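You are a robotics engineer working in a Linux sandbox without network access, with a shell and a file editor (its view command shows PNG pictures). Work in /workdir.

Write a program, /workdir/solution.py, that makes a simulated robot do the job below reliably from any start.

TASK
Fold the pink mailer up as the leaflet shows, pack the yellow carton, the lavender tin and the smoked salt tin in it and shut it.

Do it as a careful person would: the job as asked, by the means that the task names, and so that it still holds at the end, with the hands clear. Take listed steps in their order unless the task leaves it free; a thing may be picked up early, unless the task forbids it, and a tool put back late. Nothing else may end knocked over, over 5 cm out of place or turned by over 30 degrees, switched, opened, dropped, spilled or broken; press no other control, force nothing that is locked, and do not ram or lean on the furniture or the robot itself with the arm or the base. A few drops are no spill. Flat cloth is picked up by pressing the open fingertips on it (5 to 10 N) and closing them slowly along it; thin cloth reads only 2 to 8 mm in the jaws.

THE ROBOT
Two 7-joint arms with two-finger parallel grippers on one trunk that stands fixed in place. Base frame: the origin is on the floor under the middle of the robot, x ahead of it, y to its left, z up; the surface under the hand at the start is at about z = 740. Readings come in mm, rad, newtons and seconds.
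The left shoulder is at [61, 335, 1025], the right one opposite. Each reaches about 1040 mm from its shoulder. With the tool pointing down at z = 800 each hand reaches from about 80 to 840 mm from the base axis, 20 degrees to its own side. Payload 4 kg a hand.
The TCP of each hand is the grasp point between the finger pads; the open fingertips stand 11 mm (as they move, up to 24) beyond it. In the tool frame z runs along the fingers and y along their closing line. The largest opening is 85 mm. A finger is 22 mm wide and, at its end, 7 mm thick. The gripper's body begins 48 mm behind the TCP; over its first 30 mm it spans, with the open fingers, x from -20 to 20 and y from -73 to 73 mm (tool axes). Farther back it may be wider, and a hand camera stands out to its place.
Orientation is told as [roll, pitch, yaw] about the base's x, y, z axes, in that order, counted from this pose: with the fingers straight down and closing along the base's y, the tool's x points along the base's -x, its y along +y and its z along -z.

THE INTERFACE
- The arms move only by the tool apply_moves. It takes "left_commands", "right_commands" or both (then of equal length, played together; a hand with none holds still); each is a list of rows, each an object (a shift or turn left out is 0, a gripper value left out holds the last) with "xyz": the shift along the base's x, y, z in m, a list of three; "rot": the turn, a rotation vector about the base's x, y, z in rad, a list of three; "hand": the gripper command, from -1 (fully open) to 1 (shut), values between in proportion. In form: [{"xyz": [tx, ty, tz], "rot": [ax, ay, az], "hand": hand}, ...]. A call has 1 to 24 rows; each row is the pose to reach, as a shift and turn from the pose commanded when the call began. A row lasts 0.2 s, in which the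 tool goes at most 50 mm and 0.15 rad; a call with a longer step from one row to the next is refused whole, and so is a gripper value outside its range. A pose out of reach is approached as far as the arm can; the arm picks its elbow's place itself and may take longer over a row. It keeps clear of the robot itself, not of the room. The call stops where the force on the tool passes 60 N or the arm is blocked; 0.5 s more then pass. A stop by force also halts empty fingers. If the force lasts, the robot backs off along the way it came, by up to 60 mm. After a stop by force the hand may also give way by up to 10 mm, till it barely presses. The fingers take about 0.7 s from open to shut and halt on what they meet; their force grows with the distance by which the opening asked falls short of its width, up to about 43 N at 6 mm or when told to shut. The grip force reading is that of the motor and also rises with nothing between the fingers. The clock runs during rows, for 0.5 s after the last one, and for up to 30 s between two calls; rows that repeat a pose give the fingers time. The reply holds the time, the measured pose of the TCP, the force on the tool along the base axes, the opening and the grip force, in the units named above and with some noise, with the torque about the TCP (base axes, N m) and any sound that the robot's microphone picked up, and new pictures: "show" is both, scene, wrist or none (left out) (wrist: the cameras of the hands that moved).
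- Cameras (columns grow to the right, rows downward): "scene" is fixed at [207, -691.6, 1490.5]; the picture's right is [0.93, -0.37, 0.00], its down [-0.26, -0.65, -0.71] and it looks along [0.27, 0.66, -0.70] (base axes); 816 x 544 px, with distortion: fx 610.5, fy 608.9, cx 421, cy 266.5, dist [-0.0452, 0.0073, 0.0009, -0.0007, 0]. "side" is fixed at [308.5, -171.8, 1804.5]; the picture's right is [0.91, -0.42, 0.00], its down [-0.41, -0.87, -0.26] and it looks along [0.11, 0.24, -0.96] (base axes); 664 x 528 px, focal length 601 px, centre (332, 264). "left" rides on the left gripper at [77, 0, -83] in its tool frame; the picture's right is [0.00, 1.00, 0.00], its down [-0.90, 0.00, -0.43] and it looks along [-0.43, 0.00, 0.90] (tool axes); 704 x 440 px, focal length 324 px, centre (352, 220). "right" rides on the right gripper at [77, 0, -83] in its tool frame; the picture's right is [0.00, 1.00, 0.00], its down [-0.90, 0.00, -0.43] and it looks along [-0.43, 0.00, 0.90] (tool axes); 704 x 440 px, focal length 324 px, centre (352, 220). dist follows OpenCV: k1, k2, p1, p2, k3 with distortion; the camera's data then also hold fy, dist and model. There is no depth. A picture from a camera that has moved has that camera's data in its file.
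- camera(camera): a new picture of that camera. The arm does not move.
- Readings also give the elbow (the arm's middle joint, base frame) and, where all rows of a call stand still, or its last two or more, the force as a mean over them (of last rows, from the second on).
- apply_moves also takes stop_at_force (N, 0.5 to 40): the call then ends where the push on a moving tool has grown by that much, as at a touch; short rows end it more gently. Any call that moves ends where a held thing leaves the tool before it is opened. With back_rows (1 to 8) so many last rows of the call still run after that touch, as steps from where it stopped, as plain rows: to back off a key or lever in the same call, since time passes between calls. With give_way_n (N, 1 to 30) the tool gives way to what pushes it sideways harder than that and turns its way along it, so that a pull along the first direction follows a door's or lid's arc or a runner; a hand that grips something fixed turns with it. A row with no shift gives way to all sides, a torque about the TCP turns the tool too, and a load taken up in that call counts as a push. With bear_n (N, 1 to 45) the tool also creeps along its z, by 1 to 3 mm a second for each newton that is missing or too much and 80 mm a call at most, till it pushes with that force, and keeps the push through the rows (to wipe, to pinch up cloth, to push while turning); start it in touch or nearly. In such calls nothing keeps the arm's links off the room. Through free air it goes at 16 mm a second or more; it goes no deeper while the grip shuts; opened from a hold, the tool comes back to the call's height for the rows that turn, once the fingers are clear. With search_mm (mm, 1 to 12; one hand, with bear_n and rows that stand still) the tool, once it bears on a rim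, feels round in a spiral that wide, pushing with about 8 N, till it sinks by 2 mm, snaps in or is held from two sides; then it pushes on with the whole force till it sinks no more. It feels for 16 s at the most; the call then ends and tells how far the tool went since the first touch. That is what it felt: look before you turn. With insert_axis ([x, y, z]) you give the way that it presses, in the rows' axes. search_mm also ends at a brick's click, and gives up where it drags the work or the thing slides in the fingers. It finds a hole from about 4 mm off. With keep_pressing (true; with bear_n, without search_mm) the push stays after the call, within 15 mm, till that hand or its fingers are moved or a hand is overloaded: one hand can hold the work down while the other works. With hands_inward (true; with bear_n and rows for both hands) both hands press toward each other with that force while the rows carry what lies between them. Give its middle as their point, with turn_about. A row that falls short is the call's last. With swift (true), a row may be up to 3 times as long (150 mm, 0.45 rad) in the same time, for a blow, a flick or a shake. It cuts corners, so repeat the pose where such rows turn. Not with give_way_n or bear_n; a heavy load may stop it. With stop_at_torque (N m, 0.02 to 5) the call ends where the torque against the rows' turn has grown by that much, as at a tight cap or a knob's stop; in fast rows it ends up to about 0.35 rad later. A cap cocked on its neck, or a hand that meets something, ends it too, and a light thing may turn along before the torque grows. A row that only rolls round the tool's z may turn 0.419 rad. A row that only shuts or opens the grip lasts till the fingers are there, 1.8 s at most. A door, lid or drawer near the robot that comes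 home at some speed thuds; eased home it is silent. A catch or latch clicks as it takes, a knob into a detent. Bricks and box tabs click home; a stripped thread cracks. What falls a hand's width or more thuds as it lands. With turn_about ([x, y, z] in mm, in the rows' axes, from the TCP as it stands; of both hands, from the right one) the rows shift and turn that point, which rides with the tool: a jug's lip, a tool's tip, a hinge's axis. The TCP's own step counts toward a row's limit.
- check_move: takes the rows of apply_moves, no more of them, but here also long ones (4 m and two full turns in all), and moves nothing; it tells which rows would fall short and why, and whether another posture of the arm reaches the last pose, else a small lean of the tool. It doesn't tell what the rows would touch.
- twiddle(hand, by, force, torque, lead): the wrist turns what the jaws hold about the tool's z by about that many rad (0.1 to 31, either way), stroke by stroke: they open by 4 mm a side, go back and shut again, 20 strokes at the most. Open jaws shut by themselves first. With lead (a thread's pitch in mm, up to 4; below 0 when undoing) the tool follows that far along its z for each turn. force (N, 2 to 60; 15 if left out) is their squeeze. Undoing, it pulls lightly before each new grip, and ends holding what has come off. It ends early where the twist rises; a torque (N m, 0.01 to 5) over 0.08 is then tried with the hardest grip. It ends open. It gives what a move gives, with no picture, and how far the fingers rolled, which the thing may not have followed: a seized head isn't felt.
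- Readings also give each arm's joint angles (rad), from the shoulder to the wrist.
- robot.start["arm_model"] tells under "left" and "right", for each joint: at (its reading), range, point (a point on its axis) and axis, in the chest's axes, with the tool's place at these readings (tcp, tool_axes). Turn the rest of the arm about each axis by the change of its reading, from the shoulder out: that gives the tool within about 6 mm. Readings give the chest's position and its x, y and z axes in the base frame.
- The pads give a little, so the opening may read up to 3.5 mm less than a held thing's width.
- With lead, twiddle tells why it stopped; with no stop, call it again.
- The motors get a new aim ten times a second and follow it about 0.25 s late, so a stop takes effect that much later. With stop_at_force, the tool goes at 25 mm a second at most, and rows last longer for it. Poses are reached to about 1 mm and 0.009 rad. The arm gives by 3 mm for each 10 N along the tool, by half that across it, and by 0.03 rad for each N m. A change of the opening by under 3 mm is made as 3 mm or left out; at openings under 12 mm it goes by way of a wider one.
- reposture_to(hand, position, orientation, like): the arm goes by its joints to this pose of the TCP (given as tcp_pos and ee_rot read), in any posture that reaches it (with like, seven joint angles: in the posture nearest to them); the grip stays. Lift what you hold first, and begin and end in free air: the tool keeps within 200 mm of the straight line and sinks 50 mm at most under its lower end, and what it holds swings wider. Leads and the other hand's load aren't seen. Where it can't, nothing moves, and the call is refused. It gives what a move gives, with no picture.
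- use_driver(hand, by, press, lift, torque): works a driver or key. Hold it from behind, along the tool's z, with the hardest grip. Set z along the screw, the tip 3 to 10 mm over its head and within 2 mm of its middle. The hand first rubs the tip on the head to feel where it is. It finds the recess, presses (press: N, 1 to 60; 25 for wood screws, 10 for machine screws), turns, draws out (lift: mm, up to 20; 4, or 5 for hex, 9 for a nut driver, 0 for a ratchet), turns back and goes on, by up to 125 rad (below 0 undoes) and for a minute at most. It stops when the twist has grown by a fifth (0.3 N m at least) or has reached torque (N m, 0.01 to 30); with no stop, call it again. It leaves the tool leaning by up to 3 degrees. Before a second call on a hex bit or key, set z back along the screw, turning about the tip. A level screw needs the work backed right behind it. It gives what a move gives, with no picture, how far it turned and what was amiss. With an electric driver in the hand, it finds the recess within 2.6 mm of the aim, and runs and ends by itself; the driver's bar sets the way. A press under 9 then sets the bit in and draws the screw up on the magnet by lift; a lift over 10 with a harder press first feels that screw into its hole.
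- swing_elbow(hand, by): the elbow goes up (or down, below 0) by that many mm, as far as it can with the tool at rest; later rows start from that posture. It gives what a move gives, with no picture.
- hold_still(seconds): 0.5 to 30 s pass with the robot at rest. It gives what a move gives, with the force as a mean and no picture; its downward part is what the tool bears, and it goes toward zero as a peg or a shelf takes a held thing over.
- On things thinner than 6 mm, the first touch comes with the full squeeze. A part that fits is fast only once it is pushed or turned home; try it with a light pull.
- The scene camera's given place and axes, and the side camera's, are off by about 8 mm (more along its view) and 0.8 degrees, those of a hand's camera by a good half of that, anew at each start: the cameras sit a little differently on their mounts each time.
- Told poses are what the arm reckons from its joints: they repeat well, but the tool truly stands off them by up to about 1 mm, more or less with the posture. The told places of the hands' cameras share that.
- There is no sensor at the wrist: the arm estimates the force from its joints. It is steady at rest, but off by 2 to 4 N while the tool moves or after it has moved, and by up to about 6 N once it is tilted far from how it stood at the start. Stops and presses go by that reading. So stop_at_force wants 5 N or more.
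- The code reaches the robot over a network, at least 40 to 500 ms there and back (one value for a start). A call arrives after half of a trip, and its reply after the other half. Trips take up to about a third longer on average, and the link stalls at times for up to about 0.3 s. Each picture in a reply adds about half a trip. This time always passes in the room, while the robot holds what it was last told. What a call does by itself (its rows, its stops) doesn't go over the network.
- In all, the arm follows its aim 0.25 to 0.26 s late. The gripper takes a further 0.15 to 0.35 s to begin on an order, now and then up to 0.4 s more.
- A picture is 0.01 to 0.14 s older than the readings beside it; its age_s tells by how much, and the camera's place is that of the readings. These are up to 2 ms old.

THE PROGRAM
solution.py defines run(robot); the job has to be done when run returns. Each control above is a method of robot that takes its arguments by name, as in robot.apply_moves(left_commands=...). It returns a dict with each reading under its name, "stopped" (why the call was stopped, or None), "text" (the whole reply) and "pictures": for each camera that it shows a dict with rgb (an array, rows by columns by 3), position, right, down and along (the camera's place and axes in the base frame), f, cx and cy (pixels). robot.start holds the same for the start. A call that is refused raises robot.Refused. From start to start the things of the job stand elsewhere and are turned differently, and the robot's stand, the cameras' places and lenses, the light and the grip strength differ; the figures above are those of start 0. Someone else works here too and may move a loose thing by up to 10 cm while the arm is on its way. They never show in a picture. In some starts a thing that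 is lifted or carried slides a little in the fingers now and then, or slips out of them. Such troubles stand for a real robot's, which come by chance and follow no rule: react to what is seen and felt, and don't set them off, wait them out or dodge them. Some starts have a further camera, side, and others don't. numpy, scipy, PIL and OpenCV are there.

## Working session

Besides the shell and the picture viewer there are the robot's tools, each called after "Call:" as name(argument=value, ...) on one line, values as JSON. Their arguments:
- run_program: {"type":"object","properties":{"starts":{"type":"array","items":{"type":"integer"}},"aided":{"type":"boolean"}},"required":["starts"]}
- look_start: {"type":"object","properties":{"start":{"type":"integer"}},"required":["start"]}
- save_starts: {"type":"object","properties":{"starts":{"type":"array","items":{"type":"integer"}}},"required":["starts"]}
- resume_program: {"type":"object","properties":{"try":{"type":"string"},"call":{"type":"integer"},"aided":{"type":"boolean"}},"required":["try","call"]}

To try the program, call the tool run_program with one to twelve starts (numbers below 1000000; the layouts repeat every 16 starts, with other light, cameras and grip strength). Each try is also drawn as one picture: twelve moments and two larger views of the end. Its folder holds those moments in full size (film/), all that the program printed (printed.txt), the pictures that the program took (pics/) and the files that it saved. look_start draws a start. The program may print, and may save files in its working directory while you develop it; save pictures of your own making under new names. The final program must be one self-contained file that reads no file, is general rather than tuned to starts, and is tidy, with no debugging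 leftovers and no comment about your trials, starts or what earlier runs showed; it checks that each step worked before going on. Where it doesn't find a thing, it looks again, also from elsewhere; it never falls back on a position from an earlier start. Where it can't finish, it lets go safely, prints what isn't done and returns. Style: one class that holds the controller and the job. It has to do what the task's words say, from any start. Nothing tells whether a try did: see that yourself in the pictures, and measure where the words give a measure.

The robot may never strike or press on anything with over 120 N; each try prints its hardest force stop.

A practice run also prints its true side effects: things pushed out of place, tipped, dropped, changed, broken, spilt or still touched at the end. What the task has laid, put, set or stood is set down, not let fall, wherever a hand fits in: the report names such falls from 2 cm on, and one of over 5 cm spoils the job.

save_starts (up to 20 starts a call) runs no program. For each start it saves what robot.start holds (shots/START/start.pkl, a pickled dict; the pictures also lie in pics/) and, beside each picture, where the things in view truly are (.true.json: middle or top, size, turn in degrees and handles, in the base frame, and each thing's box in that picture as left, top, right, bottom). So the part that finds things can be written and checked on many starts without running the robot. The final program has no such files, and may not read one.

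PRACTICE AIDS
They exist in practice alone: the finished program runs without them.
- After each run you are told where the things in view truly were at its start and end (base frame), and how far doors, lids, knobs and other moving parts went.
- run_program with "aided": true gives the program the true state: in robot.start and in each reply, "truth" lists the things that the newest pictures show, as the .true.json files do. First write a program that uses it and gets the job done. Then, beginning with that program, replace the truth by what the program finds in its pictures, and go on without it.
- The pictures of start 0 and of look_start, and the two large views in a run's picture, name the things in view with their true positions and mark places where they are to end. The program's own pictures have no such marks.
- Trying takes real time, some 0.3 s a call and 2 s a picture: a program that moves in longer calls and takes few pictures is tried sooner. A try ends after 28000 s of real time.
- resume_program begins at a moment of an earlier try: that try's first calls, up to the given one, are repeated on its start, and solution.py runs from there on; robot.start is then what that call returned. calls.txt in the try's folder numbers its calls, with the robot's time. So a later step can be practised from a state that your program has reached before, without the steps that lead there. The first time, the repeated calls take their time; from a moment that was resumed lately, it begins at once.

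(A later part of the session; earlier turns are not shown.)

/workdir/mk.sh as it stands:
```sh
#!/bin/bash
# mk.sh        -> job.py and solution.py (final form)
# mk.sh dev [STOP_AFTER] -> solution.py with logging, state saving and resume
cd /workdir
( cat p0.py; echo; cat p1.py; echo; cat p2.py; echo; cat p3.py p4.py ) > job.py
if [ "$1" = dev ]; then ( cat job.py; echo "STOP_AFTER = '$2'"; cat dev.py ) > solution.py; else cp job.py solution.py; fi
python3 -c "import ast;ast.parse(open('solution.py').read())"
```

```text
truly, parts that move: pink mailer back wall turns from 90 (shut) to 0 (open) degrees: -0 at the start, -0.1 to 163.7 on the way, 91.2 at the end; pink mailer right back ear turns from 90 (shut) to 0 (open) degrees: 0 at the start, -78.8 to 169.2 on the way, 89.5 at the end; pink mailer right outer wall turns from 90 (shut) to 0 (open) degrees: -0 at the start, -0 to 90.4 on the way, 89.5 at the end; pink mailer front wall turns from 90 (shut) to 0 (open) degrees: 0 at the start, 0 to 152.4 on the way, 89.2 at the end; pink mailer left back ear turns from 90 (shut) to 0 (open) degrees: 0 at the start, -78.8 to 158.9 on the way, 89.5 at the end; pink mailer lid turns from 90 (shut) to 0 (open) degrees: -0 at the start, -2.1 to 91.3 on the way, 91.3 at the end; pink mailer left outer wall turns from 90 (shut) to 0 (open) degrees: -0 at the start, -0 to 90.4 on the way, 89.6 at the end; pink mailer right wall top turns from 90 (shut) to 0 (open) degrees: -0 at the start, -0.6 to 99.2 on the way, 91 at the end
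The mailer is folded, packed and shut.

start 127: the program ran to its end; ended at 585 s after 271 calls; force stops 0; side effects: none; picture: runs/060_start127/film.png
truly, at the start (base frame, mm): pink mailer middle [440.0, 183.0, 741.0], turned -78.0 degrees; yellow carton middle [488.0, -304.0, 755.0], turned 7.0 degrees; pink mailer inside top [444.0, 184.0, 743.0], turned -78.0 degrees; lavender tin middle [468.0, -146.0, 756.0], turned 7.0 degrees; smoked salt tin middle [478.0, -225.0, 756.0], turned 7.0 degrees; pink mailer back wall middle [523.0, 201.0, 741.0], turned to -0.0 degrees (shut 90.0, open 0.0); pink mailer right back ear middle [544.0, 94.0, 741.0], turned to 0.0 degrees (shut 90.0, open 0.0); pink mailer right outer wall middle [465.0, 67.0, 741.0], turned to -0.0 degrees (shut 90.0, open 0.0); pink mailer right lid wing middle [625.0, 121.0, 741.0], turned to 0.0 degrees (shut 90.0, open 0.0); pink mailer lid middle [604.0, 218.0, 741.0], turned to -0.0 degrees (shut 90.0, open 0.0); pink mailer right wall top middle [472.0, 34.0, 741.0], turned to 0.0 degrees (shut 90.0, open 0.0); pink mailer right inner wall middle [479.0, 1.0, 741.0], turned to 0.0 degrees (shut 90.0, open 0.0); pink mailer left back ear middle [499.0, 307.0, 741.0], turned to 0.0 degrees (shut 90.0, open 0.0); orange prep tray middle [478.0, -227.0, 745.0], turned 7.0 degrees; pink mailer right front ear middle [381.0, 60.0, 741.0], turned to -0.0 degrees (shut 90.0, open 0.0); pink mailer front wall middle [358.0, 166.0, 741.0], turned to 0.0 degrees (shut 90.0, open 0.0)
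truly, at the end (base frame, mm): pink mailer middle [421.0, 233.0, 741.0], turned -90.0 degrees; yellow carton middle [399.0, 235.0, 754.0], turned 90.0 degrees; pink mailer inside top [425.0, 233.0, 743.0], turned -90.0 degrees; lavender tin middle [443.0, 279.0, 755.0], turned 9.0 degrees; smoked salt tin middle [443.0, 215.0, 755.0], turned 7.0 degrees; pink mailer right wall top middle [422.0, 147.0, 803.0], turned to 90.1 degrees (shut 90.0, open 0.0); pink mailer left wall top middle [421.0, 318.0, 802.0], turned to 92.8 degrees (shut 90.0, open 0.0); pink mailer right outer wall middle [422.0, 144.0, 772.0], turned to 89.5 degrees (shut 90.0, open 0.0); pink mailer left outer wall middle [421.0, 321.0, 772.0], turned to 89.6 degrees (shut 90.0, open 0.0); pink mailer right lid wing middle [423.0, 155.0, 778.0], turned to 89.0 degrees (shut 90.0, open 0.0); pink mailer left lid wing middle [422.0, 308.0, 778.0], turned to 94.4 degrees (shut 90.0, open 0.0); pink mailer right front ear middle [391.0, 147.0, 771.0], turned to 89.5 degrees (shut 90.0, open 0.0); pink mailer right inner wall middle [422.0, 151.0, 773.0], turned to 89.2 degrees (shut 90.0, open 0.0); pink mailer left front ear middle [390.0, 318.0, 771.0], turned to 89.5 degrees (shut 90.0, open 0.0); pink mailer left inner wall middle [421.0, 314.0, 772.0], turned to 86.5 degrees (shut 90.0, open 0.0); pink mailer right back ear middle [451.0, 148.0, 770.0], turned to 89.5 degrees (shut 90.0, open 0.0)
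truly, parts that move: pink mailer back wall turns from 90 (shut) to 0 (open) degrees: -0 at the start, -0.1 to 163.7 on the way, 91.2 at the end; pink mailer right back ear turns from 90 (shut) to 0 (open) degrees: 0 at the start, -78.8 to 169.8 on the way, 89.5 at the end; pink mailer right outer wall turns from 90 (shut) to 0 (open) degrees: -0 at the start, -0 to 90.5 on the way, 89.5 at the end; pink mailer right lid wing turns from 90 (shut) to 0 (open) degrees: 0 at the start, -0.6 to 163.7 on the way, 89 at the end; pink mailer lid turns from 90 (shut) to 0 (open) degrees: -0 at the start, -2.3 to 91.3 on the way, 91.3 at the end; pink mailer right wall top turns from 90 (shut) to 0 (open) degrees: 0 at the start, -0.7 to 98.8 on the way, 90.1 at the end; pink mailer right inner wall turns from 90 (shut) to 0 (open) degrees: 0 at the start, 0 to 110.1 on the way, 89.2 at the end; pink mailer left back ear turns from 90 (shut) to 0 (open) degrees: 0 at the start, -78.8 to 159.7 on the way, 89.5 at the end
The mailer is folded, packed and shut.
```

```bash
cd /workdir && cp solution.py old/final_v2.py && cat p1.py
```

```text
class MailerJob:
    """Arm control, vision and the steps of the job."""

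    def __init__(self, robot):
        self.robot = robot
        self.reply = robot.start
        self.room_cameras = [name for name in robot.start['pictures'] if name not in SIDES]
        self.model = dict.fromkeys(POSE + FOLDS + tuple(MOUNT), 0.0)
        self.loose = set()      # folds that are free to spring, and so are measured at each look
        self.locked = set()     # side walls that have clicked home
        self.load = None        # the item in the right hand, with the waypoint at which it was gripped
        self.tray = None        # place and yaw
        self.items = {}         # name -> last known place and yaw
        self.span = None        # x range of the table that the flat blank has shown to be free
        self.clicks = 0         # heard since the work on the present side wall began
        self.aim = {}           # hand -> commanded TCP, tool axes and opening
        for hand in SIDES:
            self.aim[hand] = (*self.tool_pose(hand), min(self.reply[hand + '_opening'], 85.0))

    # ---------------------------------------------------------------- vision

    def picture(self, name):
        self.take(self.robot.camera(camera=name))
        return self.make_view(name, self.reply['pictures'][name])

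    def room_pictures(self):
        return [self.picture(name) for name in self.room_cameras]

    def make_view(self, name, picture):
        """A picture with its white-balanced colours, how pink each pixel is and what the arms hide."""
        smooth = cv2.GaussianBlur(np.float32(picture['rgb']), (0, 0), 0.7)
        logs = np.log(smooth + 12)
        red, blue = logs[..., 0] - logs[..., 1], logs[..., 2] - logs[..., 1]
        grey = (abs(red) < 0.16) & (abs(blue) < 0.16) & (logs[..., 1] > 4.6)
        if grey.mean() > 0.03:
            red, blue = red - np.median(red[grey]), blue - np.median(blue[grey])
        pink = np.clip((red + 0.6 * np.minimum(blue, 0)) / 0.28, 0, 1)
        pink *= np.clip((blue + 0.42) / 0.12, 0, 1) * np.clip((0.3 - blue) / 0.12, 0, 1)
        view = dict(name=name, smooth=smooth, red=red, blue=blue, pink=pink,
                    position=np.array(picture['position'], float),
                    axes=np.array([picture['right'], picture['down'], picture['along']], float),
                    focal=picture['f'], centre=np.array([picture['cx'], picture['cy']], float))
        hidden = np.zeros(pink.shape, np.uint8)
        position, axes = self.camera_pose(view, self.model)
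        for part in self.arm_parts():
            shown = clip_convex(part, (part - position) @ axes[2] - 25)
            if len(shown):
                cv2.fillConvexPoly(hidden, cv2.convexHull(self.project(view, shown, self.model).astype(np.int32)), 1)
        view['hidden'] = cv2.dilate(hidden & (pink < 0.6), np.ones((7, 7))).astype(bool)
        vote = np.where(view['hidden'], 0, np.clip(4 * pink - 2, -1, 1)).astype(np.float32)
        view['votes'] = cv2.resize(vote, None, fx=0.25, fy=0.25, interpolation=cv2.INTER_AREA)
        return view

    def arm_parts(self):
        """Convex bodies, as points, that cover the grippers and the arms."""
        ball = np.array([(*(np.cos(b) * polar(a)), np.sin(b)) for a in range(0, 360, 45) for b in (-1.1, 0, 1.1)])
        parts = []
        for hand in SIDES:
            tcp, axes = self.tool_pose(hand)
            half = self.reply[hand + '_opening'] / 2
            tip = tip_length(2 * half) + 2
            pieces = [[(40, 96, -24, 24, -122, -84)], [(30, 75, -45, 45, -182, -134)], [(-58, 0, -20, 20, -126, -84)],
                      [(-22, 22, -64, 64, -85, -48)]]
            for s in (-1, 1):
                pieces += [[(-13, 13, s * (half - 2), s * (half + 15), tip - 44, tip)],
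                           [(-20, 20, s * (half - 2), s * (half + 30), tip - 52, tip - 40),
                            (-20, 20, s * 10, s * (64 + half / 4), -70, -55)]]
            parts += [tcp + np.array([(x, y, z) for box in piece for x in box[:2] for y in box[2:4] for z in box[4:]])
                      @ axes.T for piece in pieces]
            joints = tcp - 120 * axes[:, 2], tcp - 310 * axes[:, 2], self.reply[hand + '_elbow'], SHOULDER[hand]
            radii = (42, 56, 60, 62)
            parts += [np.vstack([ball * radii[k] + joints[k], ball * radii[k + 1] + joints[k + 1]]) for k in range(3)]
        return parts

    @staticmethod
    def camera_pose(view, model):
        """A camera's place and axes, set right by what the model knows of its mount."""
        if view['name'] not in SIDES:
            return view['position'], view['axes']
        mount = np.array([model[view['name'], k] for k in range(9)])
        return (view['position'] + mount[:3] @ view['axes'] + mount[6:],
                cv2.Rodrigues(np.radians(mount[3:6]))[0] @ view['axes'])

    def project(self, view, points, model):
        position, axes = self.camera_pose(view, model)
        p = (points - position) @ axes.T
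        return view['centre'] + view['focal'] * p[..., :2] / np.maximum(p[..., 2:], 10.0)

    def rays(self, view, pixels, model):
        """The camera's place, and rays through the pixels that are 1 long in the line of sight."""
        position, axes = self.camera_pose(view, model)
        flat = (np.atleast_2d(pixels) - view['centre']) / view['focal']
        return position, flat @ axes[:2] + axes[2]

    def sample(self, view, image, points):
        """An image's values where a two-dimensional array of points shows in it; 0 outside."""
        return cv2.remap(np.float32(image), np.float32(self.project(view, points, self.model)), None, cv2.INTER_LINEAR)

    def overlap(self, views, model):
        """How much more pink than not pink the model's silhouette covers."""
        corners, total = panel_corners(model), 0.0
        for view in views:
            mask = np.zeros(view['votes'].shape, np.uint8)
            for panel in (self.project(view, corners, model) - 1.5) * 4:
                cv2.fillConvexPoly(mask, cv2.convexHull(panel.astype(np.int32)), 1, cv2.LINE_8, 4)
            total += view['votes'][mask > 0].sum()
        return total

    def match_silhouette(self, views, model, steps, rounds=4):
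        """Pattern search for the best overlap; steps holds the first step of each free value."""
        best = self.overlap(views, model)
        for scale in 0.5 ** np.arange(rounds):
            for _ in range(12):
                before = best
                for key, step in steps.items():
                    for change in (step * scale, -step * scale):
                        trial = {**model, key: model[key] + change}
                        score = self.overlap(views, trial)
                        if score > best + 1:
                            model, best = trial, score
                            break
                if best == before:
                    break
        return model, best

    def find_edges(self, view, model, radius):
        """Edge points of the model that should show as a step from pink to not pink, each with the step
        found near it: rows of EDGE_POINTS, pixels found, outward normals, strengths and shifts."""
        frames = panel_frames(model)
        index = EDGE_POINTS[:, 0].astype(int)
        points = np.einsum('nij,nj->ni', frames[0][index], EDGE_POINTS[:, 1:4]) + frames[1][index]
        pixels = self.project(view, points, model)
        along = self.project(view, points + np.einsum('nij,nj->ni', frames[0][index], EDGE_POINTS[:, 4:]), model)
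        along -= pixels
        position, axes = self.camera_pose(view, model)
        depth = (points - position) @ axes[2]
        size = np.array(view['pink'].shape[::-1])
        rows = np.flatnonzero((depth > 40) & (pixels > 5).all(1) & (pixels < size - 6).all(1))
        rows = rows[~view['hidden'][tuple(pixels[rows].round().astype(int).T[::-1])]]
        rows = rows[cast_rays(*self.rays(view, pixels[rows], model), frames)[0] > depth[rows] - 0.5]
        along = along[rows] / np.maximum(np.linalg.norm(along[rows], axis=1, keepdims=True), 1e-6)
        normals = along[:, ::-1] * (1, -1)
        ahead, behind = (cast_rays(*self.rays(view, pixels[rows] + s * normals, model), frames)[1] for s in (2, -2))
        step = ahead != behind
        rows, along, normals = rows[step], along[step], (normals * np.where(behind, 1, -1)[:, None])[step]
        if not len(rows):
            return rows, along, normals, np.zeros(0), np.zeros(0)
        offsets = np.arange(-radius - 3.0, radius + 4.0)
        grid = pixels[rows, None] + offsets[:, None] * normals[:, None]
        profile = sum(cv2.remap(view['pink'], np.float32(grid + s * along[:, None]), None, cv2.INTER_LINEAR,
                                borderMode=cv2.BORDER_REPLICATE) for s in (-2, 0, 2)) / 3
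        fall = (profile[:, :-4] + profile[:, 1:-3] - profile[:, 3:-1] - profile[:, 4:]) / 2
        peak = (fall * np.exp(-(offsets[2:-2] / radius) ** 2 / 2))[:, 1:-1].argmax(1) + 1
        left, strength, right = (fall[np.arange(len(rows)), peak + k] for k in (-1, 0, 1))
        shift = offsets[peak + 2] + np.clip((right - left) / np.maximum(4 * strength - 2 * (left + right), 1e-3), -1, 1)
        return rows, pixels[rows] + shift[:, None] * normals, normals, strength, shift

    def edge_support(self, views, model, radius=4):
        """Which panel each expected edge point belongs to, and how well it was found (0 to 1)."""
        found = [self.find_edges(view, model, radius) for view in views]
        rows, strength, shift = (np.concatenate([f[k] for f in found]) for k in (0, 3, 4))
        return EDGE_POINTS[rows, 0], np.clip(strength / 0.35, 0, 1) * np.exp(-(shift / radius) ** 2)

    def match_edges(self, views, model, spread, radii=(12, 8, 5, 3, 3)):
        """Robust fit of the model to the edges; spread tells how far each free value may be off."""
        keys = list(spread)
        start = np.array([model[key] for key in keys])
        weight = 1 / np.array([spread[key] for key in keys], float)
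        for radius in radii:
            found = [self.find_edges(view, model, radius) for view in views]

            def misfit(trial):
                rots, shifts = panel_frames(trial)
                errors = []
                for view, (rows, pixels, normals, _, _) in zip(views, found):
                    index = EDGE_POINTS[rows, 0].astype(int)
                    points = np.einsum('nij,nj->ni', rots[index], EDGE_POINTS[rows, 1:4]) + shifts[index]
                    errors.append(((self.project(view, points, trial) - pixels) * normals).sum(1))
                return np.concatenate(errors)

            error = misfit(model)
            slopes = np.column_stack([(misfit({**model, key: model[key] + 0.05}) - error) / 0.05 for key in keys])
            trust = np.clip((np.concatenate([f[3] for f in found]) - 0.15) / 0.3, 0, 1) / 4
            now = np.array([model[key] for key in keys])
            change = np.zeros(len(keys))
            for width in np.array([1, 0.6, 0.4, 0.3, 0.3]) * radius:
                weighted = slopes.T * trust / (1 + ((error + slopes @ change) / width) ** 2) ** 2
                change = -np.linalg.solve(weighted @ slopes + np.diag(weight ** 2),
                                          weighted @ error + weight ** 2 * (now - start))
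            model = {**model, **dict(zip(keys, now + change))}
        return model

    def scan_fold(self, views, model, name, low, high):
        """The angle of one fold, within a range, that suits the edges and the silhouette best."""
        def score(angle):
            trial = {**model, name: angle}
            return (self.edge_support(views, trial, 6)[1] - 0.45).sum() + self.overlap(views, trial) / 40
        swing = abs(panel_corners({**model, name: model[name] + 1}) - panel_corners(model)).max()
        step = min(6 / swing, 7)
        best = max(np.arange(low, high + step / 2, step), key=score)
        return {**model, name: max(best + np.array([-1, 0, 1]) * step / 3, key=score)}

    def rough_place(self, views, name, near=None):
        """Place and yaw at which a thing's colour fills its outline best, seen from above, on the whole table
        or near a place; None if nowhere."""
        outlines, height, period, red, blue = THINGS[name]
        cell = 4.0
        low, high = ((60, -700), (1000, 760)) if near is None else (near[:2] - 220, near[:2] + 220)
        x, y = np.meshgrid(np.arange(low[0], high[0], cell), np.arange(low[1], high[1], cell))
        level = np.dstack([x, y, np.full_like(x, TABLE + min(height, 18))])
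        votes, seen = 0, 1e-3
        for view in views:
            mask = (red[0] < view['red']) & (view['red'] < red[1]) & (blue[0] < view['blue']) & (view['blue'] < blue[1])
            mask = cv2.morphologyEx(np.uint8(mask), cv2.MORPH_CLOSE, np.ones((3, 3)))
            if name != 'blank':
                for contour in cv2.findContours(mask, cv2.RETR_EXTERNAL, cv2.CHAIN_APPROX_SIMPLE)[0]:
                    cv2.fillConvexPoly(mask, cv2.convexHull(contour), 1)
            weight = self.sample(view, ~view['hidden'], level) * (3 if view['name'] in SIDES else 1)
            votes = votes + weight * (2.5 * self.sample(view, mask, level) - 0.5)
            seen = seen + weight
        votes = np.clip(votes / seen, -0.5, 1)
        half = int(max(np.linalg.norm(outline, axis=1).max() for outline in outlines) / cell) + 7
        best, best_score = None, 0.45
        for yaw in range(0, period, 5):
            inside = np.zeros((2 * half + 1, 2 * half + 1), np.float32)
            for outline in outlines:
                corners = outline @ turn(EZ, yaw)[:2, :2].T / cell + half
                cv2.fillConvexPoly(inside, np.int32(corners.round()), 1)
            around = cv2.dilate(inside, np.ones((11, 11))) - cv2.dilate(inside, np.ones((3, 3)))
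            scores = cv2.filter2D(votes, -1, inside / inside.sum() - around / around.sum(),
                                  borderType=cv2.BORDER_CONSTANT)
            at = np.unravel_index(scores.argmax(), scores.shape)
            if scores[at] > best_score:
                best, best_score = np.array([x[at], y[at], wrap(yaw)]), scores[at]
        return best

    def trace_top(self, view, name, rough):
        """Exact place and yaw of an item from the rim of its top face; None if that doesn't show clearly."""
        top = self.ground(rough) + THINGS[name][1]

        def rim(shape):
            """Points and normals of the rim; shape is the carton's yaw, or the radius of a tin or its label."""
            if 'tin' in name:
                return CIRCLE * shape, CIRCLE
            points = [((x, 18 * s), (0, s)) for x in range(-36, 37, 8) for s in (-1, 1)]
            points += [((40 * s, y), (s, 0)) for y in range(-14, 15, 4) for s in (-1, 1)]
            return (np.array(points) @ turn(EZ, shape)[:2, :2].T).transpose(1, 0, 2)

        place, shape = rough[:2], 21.5 if 'tin' in name else rough[2]
        for step, count, gap in ((2.0, 8, 2.0), (0.8, 3, 1.2), (0.25, 3, 1.0)):
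            steps = np.arange(-count, count + 1) * step
            places = place + np.array([(x, y) for x in steps for y in steps])
            trials = []
            for trial in np.unique(np.clip(shape + steps / 2, 19, 23.5)) if 'tin' in name else shape + steps * 2:
                points, normals = rim(trial)
                inner, outer = (np.insert(places[:, None] + points + s * normals, 2, top, axis=2) for s in (-gap, gap))
                change = self.sample(view, view['smooth'], inner) - self.sample(view, view['smooth'], outer)
                shown = self.sample(view, ~view['hidden'], outer) > 0.99
                contrast = np.sqrt(np.linalg.norm(change, axis=2)) * shown
                k = contrast.mean(1).argmax()
                trials.append((contrast[k].mean(), trial, places[k], (contrast[k] > 4).mean()))
            _, shape, place, clear = max(trials, key=lambda t: t[0])
        return np.array([*place, shape]) if clear > 0.7 else None
```

View /workdir/runs/060_start127/film.png

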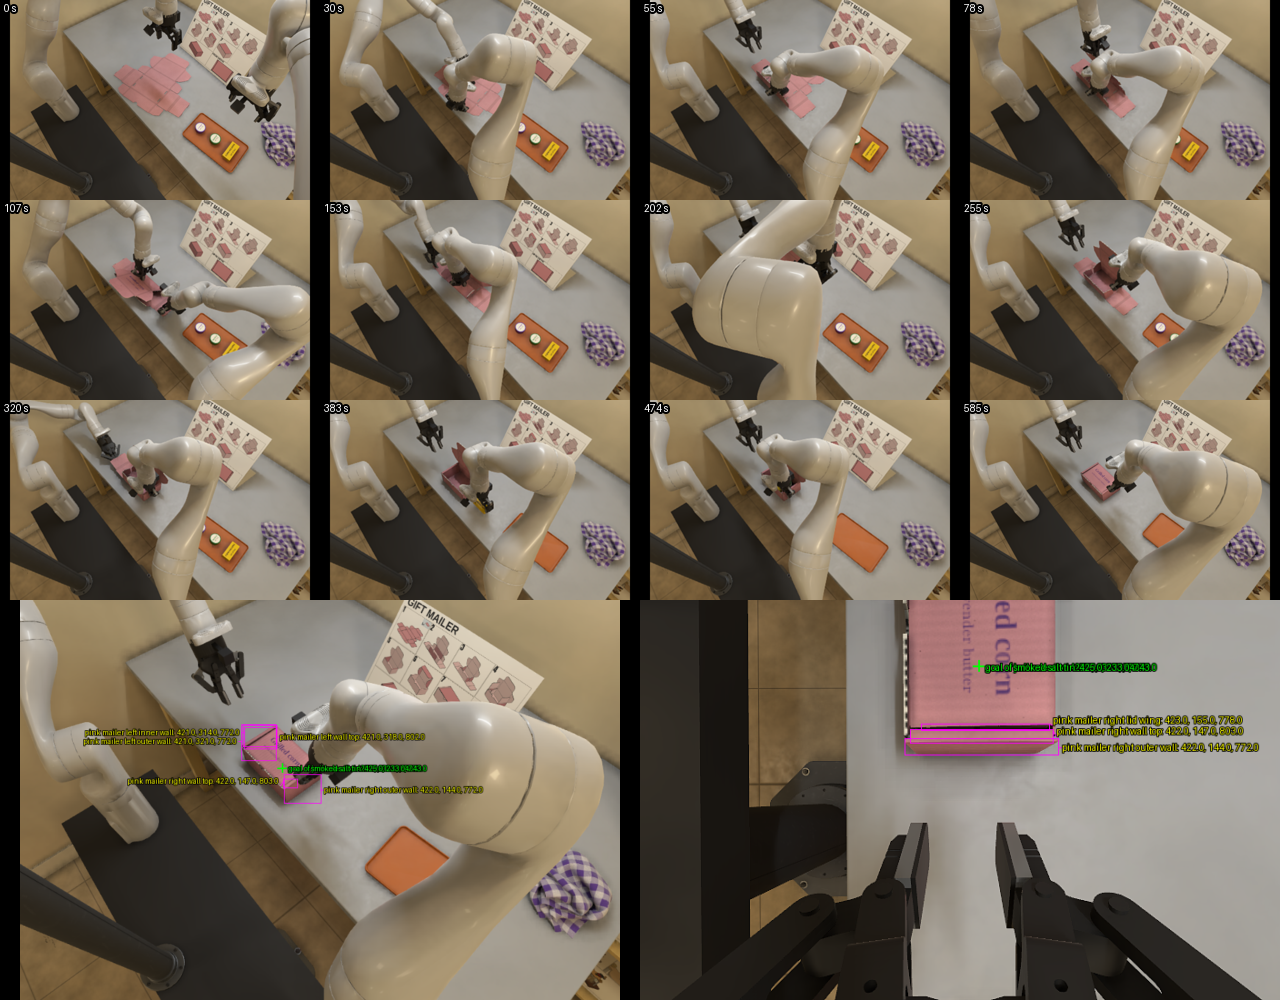

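```bash
cd /workdir && ./mk.sh dev && for s in 113 115 121 119; do echo $s; python3 - <<E
a=[l.split()[-1][0] for l in open('runs/060_start$s/calls.txt') if l.strip()]
print(''.join(a))
E
done; python3 -c "
print(''.join(l.split()[-1][0] for l in open('/workdir/runs/060_start114/calls.txt') if l.strip()))"
```

```text
113
rraccaccaccaacaaaaaaaaccaaacaaaaaaaaaaaaccaacaaaaaaaahaaaaccaacaahaaaaccaacaaaaaaaaaaccaacaaaaaaaaaaccaaacaaaacaaaaaaaaaaaaaaaaaccaaacaaaaaaaaaaaaaaaaaccaacaaaacaaaaaaaaaaaaaaaaccacacaaaaacaaaaaacccacacaaaaacaaaaaacccaaaaacccacacaaaaacaaaaaacccaacaaaaaccaaaaaaaccaaacaaaaaccaaacaaaaaaaaaacc
115
rraccaccaccaacaaaaaaaaccaaacaaaaaaaaaaaaccaacaaaaaaaahaaaaccaacaahaaaaccaacaaaaaaaaaaaraccaacaaaaaaaaaaccaaacaaaacaaaaaaaaaaaaaaaaaaraccaaacaaaaaaaaaaaaaaaaaccaacaaaacaaaaaaaaaaaaaaaaccacacaaaaacaaaaaacccacacaaaaacaaaaaacccaaaaacccacacaaaaacaaaaaacccaacaaaaaccaaaaaaaccaaacaaaaaccaaacaaaaaaaaaacc
121
rraccaccaccaacaaaaaaaaccaaacaaaaaaaaaaaaccaacaaaaaaaahaaaaccaacaahaaaaccaacaaaaaaaaaaccaacaaaaaaaaaaccaaacaaaacaaaaaaaaaaaaaaaaccaaacaaaaaaaaaaaaaaaaaccaacaaaacaaaaaaaaaaaaaaaaccacacaaaaacaaaaaacccacacacaaaaacaaaaaacccaaaaacccacacaaaaacaaaaaacccaacaaaaaccaaaaaaaccaaacaaaaaccaaacaaaaaaaaaacc
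119
rraccaccaccaacaaaaaaaaccaacaaaaaaaaccaaacaaaaaaaaaaaaccaacaaaaaaaahaaaaccaacaahaaaaccaacaaaaaaaaaaccaacaaaaaaaaaaccaaacaaaacaaaaaaaaaaaaaaaaaccaacaaaacaaaaaaaaaaaaaaaaccacacaaaaacaaaaaacccacacaaaaacaaaaaacccaaaaacccacacaaaaacaaaaaacccaacaaaaaccaaaaaaaccaaacaaaaaccaaacaaaaaaaaaacc
rraccaccaccaacaaaaaaaaccaaacaaaaaaaaaaaaccaacaaaaaaaahaaaaccaacaahaaaaccaacaaaaaaaaaaccaacaaaaaaaaaccaaacaaaacaaaaaaaaaaaaaaaaaccaacaaaacaaaaaaaaaaaaaaaaccacacaaaaacaaaaaacccacacaaaaacaaaaaacccaaaaacccacacaaaaacaaaaaacccaacaaaaaccaaaaaaaccaaacaaaaaccaaacaaaaaaaaaacc
```

Call:
run_program(starts=[113,115,121,119], aided=true)

```text
start 113: the program ran to its end; ended at 529 s after 280 calls; force stops 1, the hardest at 60 N; side effects: none; picture: runs/061_start113/film.png
truly, at the start (base frame, mm): pink mailer middle [446.0, 102.0, 741.0], turned -86.0 degrees; yellow carton middle [746.0, -187.0, 755.0], turned 111.0 degrees; pink mailer inside top [450.0, 102.0, 743.0], turned -86.0 degrees; lavender tin middle [596.0, -244.0, 756.0], turned 111.0 degrees; smoked salt tin middle [671.0, -215.0, 756.0], turned 111.0 degrees; pink mailer left back ear middle [521.0, 216.0, 741.0], turned to 0.0 degrees (shut 90.0, open 0.0); pink mailer back wall middle [531.0, 108.0, 741.0], turned to -0.0 degrees (shut 90.0, open 0.0); pink mailer left outer wall middle [437.0, 220.0, 741.0], turned to -0.0 degrees (shut 90.0, open 0.0); pink mailer left lid wing middle [606.0, 214.0, 741.0], turned to 0.0 degrees (shut 90.0, open 0.0); pink mailer left wall top middle [435.0, 254.0, 741.0], turned to 0.0 degrees (shut 90.0, open 0.0); pink mailer lid middle [613.0, 114.0, 741.0], turned to -0.0 degrees (shut 90.0, open 0.0); pink mailer left inner wall middle [432.0, 287.0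, 741.0], turned to 0.0 degrees (shut 90.0, open 0.0); pink mailer left front ear middle [355.0, 204.0, 741.0], turned to -0.0 degrees (shut 90.0, open 0.0); orange prep tray middle [673.0, -215.0, 745.0], turned 111.0 degrees; pink mailer front wall middle [362.0, 95.0, 741.0], turned to 0.0 degrees (shut 90.0, open 0.0); pink mailer right back ear middle [537.0, 0.0, 741.0], turned to 0.0 degrees (shut 90.0, open 0.0)
truly, at the end (base frame, mm): pink mailer middle [425.0, 230.0, 741.0], turned -89.0 degrees; yellow carton middle [400.0, 229.0, 754.0], turned -90.0 degrees; pink mailer inside top [429.0, 230.0, 743.0], turned -89.0 degrees; lavender tin middle [444.0, 276.0, 755.0], turned 113.0 degrees; smoked salt tin middle [446.0, 210.0, 755.0], turned 112.0 degrees; pink mailer left wall top middle [423.0, 315.0, 802.0], turned to 93.0 degrees (shut 90.0, open 0.0); pink mailer right wall top middle [426.0, 145.0, 803.0], turned to 90.4 degrees (shut 90.0, open 0.0); pink mailer left outer wall middle [423.0, 318.0, 772.0], turned to 89.6 degrees (shut 90.0, open 0.0); pink mailer left lid wing middle [424.0, 307.0, 778.0], turned to 89.0 degrees (shut 90.0, open 0.0); pink mailer right outer wall middle [426.0, 141.0, 772.0], turned to 89.5 degrees (shut 90.0, open 0.0); pink mailer right lid wing middle [427.0, 153.0, 778.0], turned to 89.2 degrees (shut 90.0, open 0.0); pink mailer right front ear middle [396.0, 144.0, 771.0], turned to 89.5 degrees (shut 90.0, open 0.0); pink mailer left front ear middle [392.0, 314.0, 771.0], turned to 89.5 degrees (shut 90.0, open 0.0); pink mailer left inner wall middle [423.0, 311.0, 772.0], turned to 86.3 degrees (shut 90.0, open 0.0); pink mailer right inner wall middle [426.0, 148.0, 772.0], turned to 88.9 degrees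 (shut 90.0, open 0.0); pink mailer left back ear middle [453.0, 315.0, 770.0], turned to 89.5 degrees (shut 90.0, open 0.0)
truly, parts that move: pink mailer left back ear turns from 90 (shut) to 0 (open) degrees: 0 at the start, -78.8 to 157 on the way, 89.5 at the end; pink mailer back wall turns from 90 (shut) to 0 (open) degrees: -0 at the start, -0 to 163.7 on the way, 91.2 at the end; pink mailer left outer wall turns from 90 (shut) to 0 (open) degrees: -0 at the start, -0 to 90.4 on the way, 89.6 at the end; pink mailer left lid wing turns from 90 (shut) to 0 (open) degrees: 0 at the start, 0 to 164.1 on the way, 89 at the end; pink mailer left wall top turns from 90 (shut) to 0 (open) degrees: 0 at the start, -0.7 to 98.4 on the way, 93 at the end; pink mailer lid turns from 90 (shut) to 0 (open) degrees: -0 at the start, -3.1 to 91.3 on the way, 91.3 at the end; pink mailer left inner wall turns from 90 (shut) to 0 (open) degrees: 0 at the start, -0.1 to 109.5 on the way, 86.3 at the end; pink mailer left front ear turns from 90 (shut) to 0 (open) degrees: -0 at the start, -68.8 to 157.8 on the way, 89.5 at the end
raising the front wall: stopped in row 2 (left hand): the force on the tool passed its limit at 60 N (the readings are from after the stop); the commanded pose is now the measured one
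11-37 65s front wall x2 sup 0.86 front=64(65)
The mailer is folded, packed and shut.

start 115: the program ran to its end; ended at 590 s after 267 calls; force stops 0; side effects: none; picture: runs/061_start115/film.png
truly, at the start (base frame, mm): pink mailer middle [416.0, 162.0, 741.0], turned -83.0 degrees; yellow carton middle [493.0, -189.0, 755.0], turned 102.0 degrees; pink mailer inside top [420.0, 163.0, 743.0], turned -83.0 degrees; lavender tin middle [336.0, -221.0, 756.0], turned 102.0 degrees; smoked salt tin middle [415.0, -205.0, 756.0], turned 102.0 degrees; pink mailer back wall middle [500.0, 173.0, 741.0], turned to -0.0 degrees (shut 90.0, open 0.0); pink mailer lid middle [583.0, 183.0, 741.0], turned to -0.0 degrees (shut 90.0, open 0.0); pink mailer left back ear middle [485.0, 280.0, 741.0], turned to 0.0 degrees (shut 90.0, open 0.0); pink mailer left lid wing middle [571.0, 282.0, 741.0], turned to 0.0 degrees (shut 90.0, open 0.0); pink mailer right back ear middle [512.0, 65.0, 741.0], turned to 0.0 degrees (shut 90.0, open 0.0); pink mailer left outer wall middle [402.0, 280.0, 741.0], turned to -0.0 degrees (shut 90.0, open 0.0); pink mailer right lid wing middle [595.0, 84.0, 741.0], turned to 0.0 degrees (shut 90.0, open 0.0); pink mailer tuck flap middle [661.0, 193.0, 741.0], turned to -0.0 degrees (shut 90.0, open 0.0); orange prep tray middle [417.0, -205.0, 745.0], turned 102.0 degrees; pink mailer left wall top middle [397.0, 314.0, 741.0], turned to 0.0 degrees (shut 90.0, open 0.0); pink mailer right outer wall middle [431.0, 44.0, 741.0], turned to -0.0 degrees (shut 90.0, open 0.0)
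truly, at the end (base frame, mm): pink mailer middle [423.0, 232.0, 741.0], turned -90.0 degrees; yellow carton middle [399.0, 232.0, 754.0], turned 90.0 degrees; pink mailer inside top [427.0, 232.0, 743.0], turned -90.0 degrees; lavender tin middle [445.0, 278.0, 755.0], turned 153.0 degrees; smoked salt tin middle [446.0, 214.0, 755.0], turned 112.0 degrees; pink mailer right wall top middle [424.0, 146.0, 803.0], turned to 90.0 degrees (shut 90.0, open 0.0); pink mailer left wall top middle [423.0, 317.0, 802.0], turned to 92.8 degrees (shut 90.0, open 0.0); pink mailer right outer wall middle [424.0, 143.0, 772.0], turned to 89.5 degrees (shut 90.0, open 0.0); pink mailer right lid wing middle [424.0, 154.0, 778.0], turned to 89.0 degrees (shut 90.0, open 0.0); pink mailer left outer wall middle [423.0, 320.0, 772.0], turned to 89.6 degrees (shut 90.0, open 0.0); pink mailer left lid wing middle [424.0, 309.0, 778.0], turned to 89.0 degrees (shut 90.0, open 0.0); pink mailer right front ear middle [393.0, 146.0, 771.0], turned to 89.5 degrees (shut 90.0, open 0.0); pink mailer right inner wall middle [424.0, 150.0, 773.0], turned to 89.3 degrees (shut 90.0, open 0.0); pink mailer left front ear middle [392.0, 317.0, 771.0], turned to 89.5 degrees (shut 90.0, open 0.0); pink mailer left inner wall middle [423.0, 313.0, 772.0], turned to 86.5 degrees (shut 90.0, open 0.0); pink mailer right back ear middle [453.0, 147.0, 770.0], turned to 89.5 degrees (shut 90.0, open 0.0)
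truly, parts that move: pink mailer back wall turns from 90 (shut) to 0 (open) degrees: -0 at the start, -0 to 163.7 on the way, 91.2 at the end; pink mailer lid turns from 90 (shut) to 0 (open) degrees: -0 at the start, -2.7 to 91.3 on the way, 91.3 at the end; pink mailer left back ear turns from 90 (shut) to 0 (open) degrees: 0 at the start, -78.8 to 157.6 on the way, 89.6 at the end; pink mailer left lid wing turns from 90 (shut) to 0 (open) degrees: 0 at the start, 0 to 164.2 on the way, 89 at the end; pink mailer right back ear turns from 90 (shut) to 0 (open) degrees: 0 at the start, -78.8 to 172 on the way, 89.5 at the end; pink mailer left outer wall turns from 90 (shut) to 0 (open) degrees: -0 at the start, -0 to 90.4 on the way, 89.6 at the end; pink mailer right lid wing turns from 90 (shut) to 0 (open) degrees: 0 at the start, 0 to 163.7 on the way, 89 at the end; pink mailer tuck flap turns from 90 (shut) to 0 (open) degrees: -0 at the start, -0 to 124 on the way, 88.3 at the end
The mailer is folded, packed and shut.

start 121: the program ran to its end; ended at 548 s after 292 calls; force stops 0; side effects: none; picture: runs/061_start121/film.png
truly, at the start (base frame, mm): pink mailer middle [312.0, 215.0, 741.0], turned -99.0 degrees; yellow carton middle [390.0, -310.0, 755.0], turned 2.0 degrees; pink mailer inside top [316.0, 214.0, 743.0], turned -99.0 degrees; lavender tin middle [384.0, -150.0, 756.0], turned 2.0 degrees; smoked salt tin middle [387.0, -230.0, 756.0], turned 2.0 degrees; pink mailer lid middle [477.0, 190.0, 741.0], turned to -0.0 degrees (shut 90.0, open 0.0); pink mailer tuck flap middle [556.0, 178.0, 741.0], turned to -0.0 degrees (shut 90.0, open 0.0); pink mailer left lid wing middle [493.0, 288.0, 741.0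], turned to 0.0 degrees (shut 90.0, open 0.0); orange prep tray middle [387.0, -232.0, 745.0], turned 2.0 degrees; pink mailer back wall middle [396.0, 202.0, 741.0], turned to -0.0 degrees (shut 90.0, open 0.0); pink mailer right lid wing middle [463.0, 91.0, 741.0], turned to 0.0 degrees (shut 90.0, open 0.0); mailer leaflet middle [749.0, 141.0, 873.0], turned -94.0 degrees; pink mailer left back ear middle [410.0, 310.0, 741.0], turned to 0.0 degrees (shut 90.0, open 0.0); pink mailer right back ear middle [377.0, 95.0, 741.0], turned to 0.0 degrees (shut 90.0, open 0.0); napkin middle [576.0, -434.0, 757.0], its own corners [[554.0, -435.0, 740.0], [509.0, -507.0, 741.0], [603.0, -436.0, 741.0], [611.0, -310.0, 743.0]], 23% lying open; pink mailer left outer wall middle [330.0, 333.0, 741.0], turned to -0.0 degrees (shut 90.0, open 0.0)
truly, at the end (base frame, mm): pink mailer middle [423.0, 230.0, 741.0], turned -90.0 degrees; yellow carton middle [399.0, 230.0, 754.0], turned 90.0 degrees; pink mailer inside top [427.0, 230.0, 743.0], turned -90.0 degrees; lavender tin middle [447.0, 276.0, 755.0], turned 9.0 degrees; smoked salt tin middle [444.0, 212.0, 755.0], turned 42.0 degrees; pink mailer right wall top middle [424.0, 145.0, 803.0], turned to 89.6 degrees (shut 90.0, open 0.0); pink mailer left wall top middle [423.0, 315.0, 802.0], turned to 92.8 degrees (shut 90.0, open 0.0); pink mailer right outer wall middle [424.0, 142.0, 772.0], turned to 89.5 degrees (shut 90.0, open 0.0); pink mailer right lid wing middle [424.0, 153.0, 778.0], turned to 89.0 degrees (shut 90.0, open 0.0); pink mailer left outer wall middle [423.0, 319.0, 772.0], turned to 89.6 degrees (shut 90.0, open 0.0); pink mailer left lid wing middle [424.0, 307.0, 778.0], turned to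 89.0 degrees (shut 90.0, open 0.0); pink mailer right front ear middle [393.0, 145.0, 771.0], turned to 89.5 degrees (shut 90.0, open 0.0); pink mailer right inner wall middle [424.0, 149.0, 773.0], turned to 89.7 degrees (shut 90.0, open 0.0); pink mailer left front ear middle [392.0, 315.0, 771.0], turned to 89.5 degrees (shut 90.0, open 0.0); pink mailer left inner wall middle [423.0, 311.0, 772.0], turned to 86.5 degrees (shut 90.0, open 0.0); pink mailer right back ear middle [453.0, 145.0, 770.0], turned to 89.5 degrees (shut 90.0, open 0.0)
truly, parts that move: pink mailer lid turns from 90 (shut) to 0 (open) degrees: -0 at the start, -2 to 91.3 on the way, 91.3 at the end; pink mailer tuck flap turns from 90 (shut) to 0 (open) degrees: -0 at the start, -0 to 127.5 on the way, 88.3 at the end; pink mailer left lid wing turns from 90 (shut) to 0 (open) degrees: 0 at the start, 0 to 165 on the way, 89 at the end; pink mailer back wall turns from 90 (shut) to 0 (open) degrees: -0 at the start, -0.1 to 163.8 on the way, 91.2 at the end; pink mailer right lid wing turns from 90 (shut) to 0 (open) degrees: 0 at the start, 0 to 167 on the way, 89 at the end; pink mailer left back ear turns from 90 (shut) to 0 (open) degrees: 0 at the start, -78.8 to 157.2 on the way, 89.5 at the end; pink mailer right back ear turns from 90 (shut) to 0 (open) degrees: 0 at the start, -78.8 to 171.3 on the way, 89.5 at the end; pink mailer left outer wall turns from 90 (shut) to 0 (open) degrees: -0 at the start, -0.1 to 90.4 on the way, 89.6 at the end
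102-153 304s right wall x2 sup 0.85 ro=90(90) rt=90(93) ri=90(86)
The mailer is folded, packed and shut.

start 119: the program ran to its end; ended at 516 s after 267 calls; force stops 0; side effects: none; picture: runs/061_start119/film.png
truly, at the start (base frame, mm): pink mailer middle [497.0, 164.0, 741.0], turned -91.0 degrees; yellow carton middle [622.0, -260.0, 755.0], turned -68.0 degrees; pink mailer inside top [501.0, 163.0, 743.0], turned -91.0 degrees; lavender tin middle [771.0, -200.0, 756.0], turned -68.0 degrees; smoked salt tin middle [697.0, -230.0, 756.0], turned -68.0 degrees; pink mailer left outer wall middle [500.0, 282.0, 741.0], turned to -0.0 degrees (shut 90.0, open 0.0); pink mailer left wall top middle [500.0, 316.0, 741.0], turned to 0.0 degrees (shut 90.0, open 0.0); pink mailer left front ear middle [416.0, 274.0, 741.0], turned to -0.0 degrees (shut 90.0, open 0.0); pink mailer left back ear middle [583.0, 270.0, 741.0], turned to 0.0 degrees (shut 90.0, open 0.0); pink mailer front wall middle [413.0, 165.0, 741.0], turned to 0.0 degrees (shut 90.0, open 0.0); pink mailer back wall middle [582.0, 162.0, 741.0], turned to -0.0 degrees (shut 90.0, open 0.0); pink mailer left inner wall middle [501.0, 350.0, 741.0], turned to 0.0 degrees (shut 90.0, open 0.0); pink mailer left lid wing middle [667.0, 259.0, 741.0], turned to 0.0 degrees (shut 90.0, open 0.0); pink mailer right outer wall middle [495.0, 45.0, 741.0], turned to -0.0 degrees (shut 90.0, open 0.0); pink mailer lid middle [665.0, 160.0, 741.0], turned to -0.0 degrees (shut 90.0, open 0.0); pink mailer right front ear middle [412.0, 57.0, 741.0], turned to -0.0 degrees (shut 90.0, open 0.0)
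truly, at the end (base frame, mm): pink mailer middle [456.0, 232.0, 741.0], turned -90.0 degrees; yellow carton middle [433.0, 233.0, 754.0], turned 90.0 degrees; pink mailer inside top [460.0, 232.0, 743.0], turned -90.0 degrees; lavender tin middle [476.0, 279.0, 755.0], turned -65.0 degrees; smoked salt tin middle [477.0, 213.0, 755.0], turned -68.0 degrees; pink mailer left wall top middle [456.0, 317.0, 802.0], turned to 92.9 degrees (shut 90.0, open 0.0); pink mailer right wall top middle [457.0, 146.0, 803.0], turned to 90.4 degrees (shut 90.0, open 0.0); pink mailer left outer wall middle [456.0, 320.0, 772.0], turned to 89.6 degrees (shut 90.0, open 0.0); pink mailer left lid wing middle [457.0, 309.0, 778.0], turned to 89.0 degrees (shut 90.0, open 0.0); pink mailer right outer wall middle [457.0, 143.0, 772.0], turned to 89.5 degrees (shut 90.0, open 0.0); pink mailer right lid wing middle [458.0, 154.0, 778.0], turned to 89.0 degrees (shut 90.0, open 0.0); pink mailer left front ear middle [425.0, 317.0, 771.0], turned to 89.5 degrees (shut 90.0, open 0.0); pink mailer left inner wall middle [456.0, 313.0, 772.0], turned to 86.4 degrees (shut 90.0, open 0.0); pink mailer right front ear middle [426.0, 146.0, 771.0], turned to 89.5 degrees (shut 90.0, open 0.0); pink mailer right inner wall middle [457.0, 150.0, 772.0], turned to 89.0 degrees (shut 90.0, open 0.0); pink mailer left back ear middle [486.0, 317.0, 770.0], turned to 89.5 degrees (shut 90.0, open 0.0)
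truly, parts that move: pink mailer left outer wall turns from 90 (shut) to 0 (open) degrees: -0 at the start, -0.1 to 90.4 on the way, 89.6 at the end; pink mailer left wall top turns from 90 (shut) to 0 (open) degrees: 0 at the start, -0.6 to 99 on the way, 92.9 at the end; pink mailer left front ear turns from 90 (shut) to 0 (open) degrees: -0 at the start, -57.1 to 160.2 on the way, 89.5 at the end; pink mailer left back ear turns from 90 (shut) to 0 (open) degrees: 0 at the start, -78.8 to 156.1 on the way, 89.5 at the end; pink mailer front wall turns from 90 (shut) to 0 (open) degrees: 0 at the start, 0 to 156.5 on the way, 89.2 at the end; pink mailer back wall turns from 90 (shut) to 0 (open) degrees: -0 at the start, -0 to 163.4 on the way, 91.2 at the end; pink mailer left inner wall turns from 90 (shut) to 0 (open) degrees: 0 at the start, 0 to 109.4 on the way, 86.4 at the end; pink mailer left lid wing turns from 90 (shut) to 0 (open) degrees: 0 at the start, 0 to 164.5 on the way, 89 at the end
The mailer is folded, packed and shut.
```

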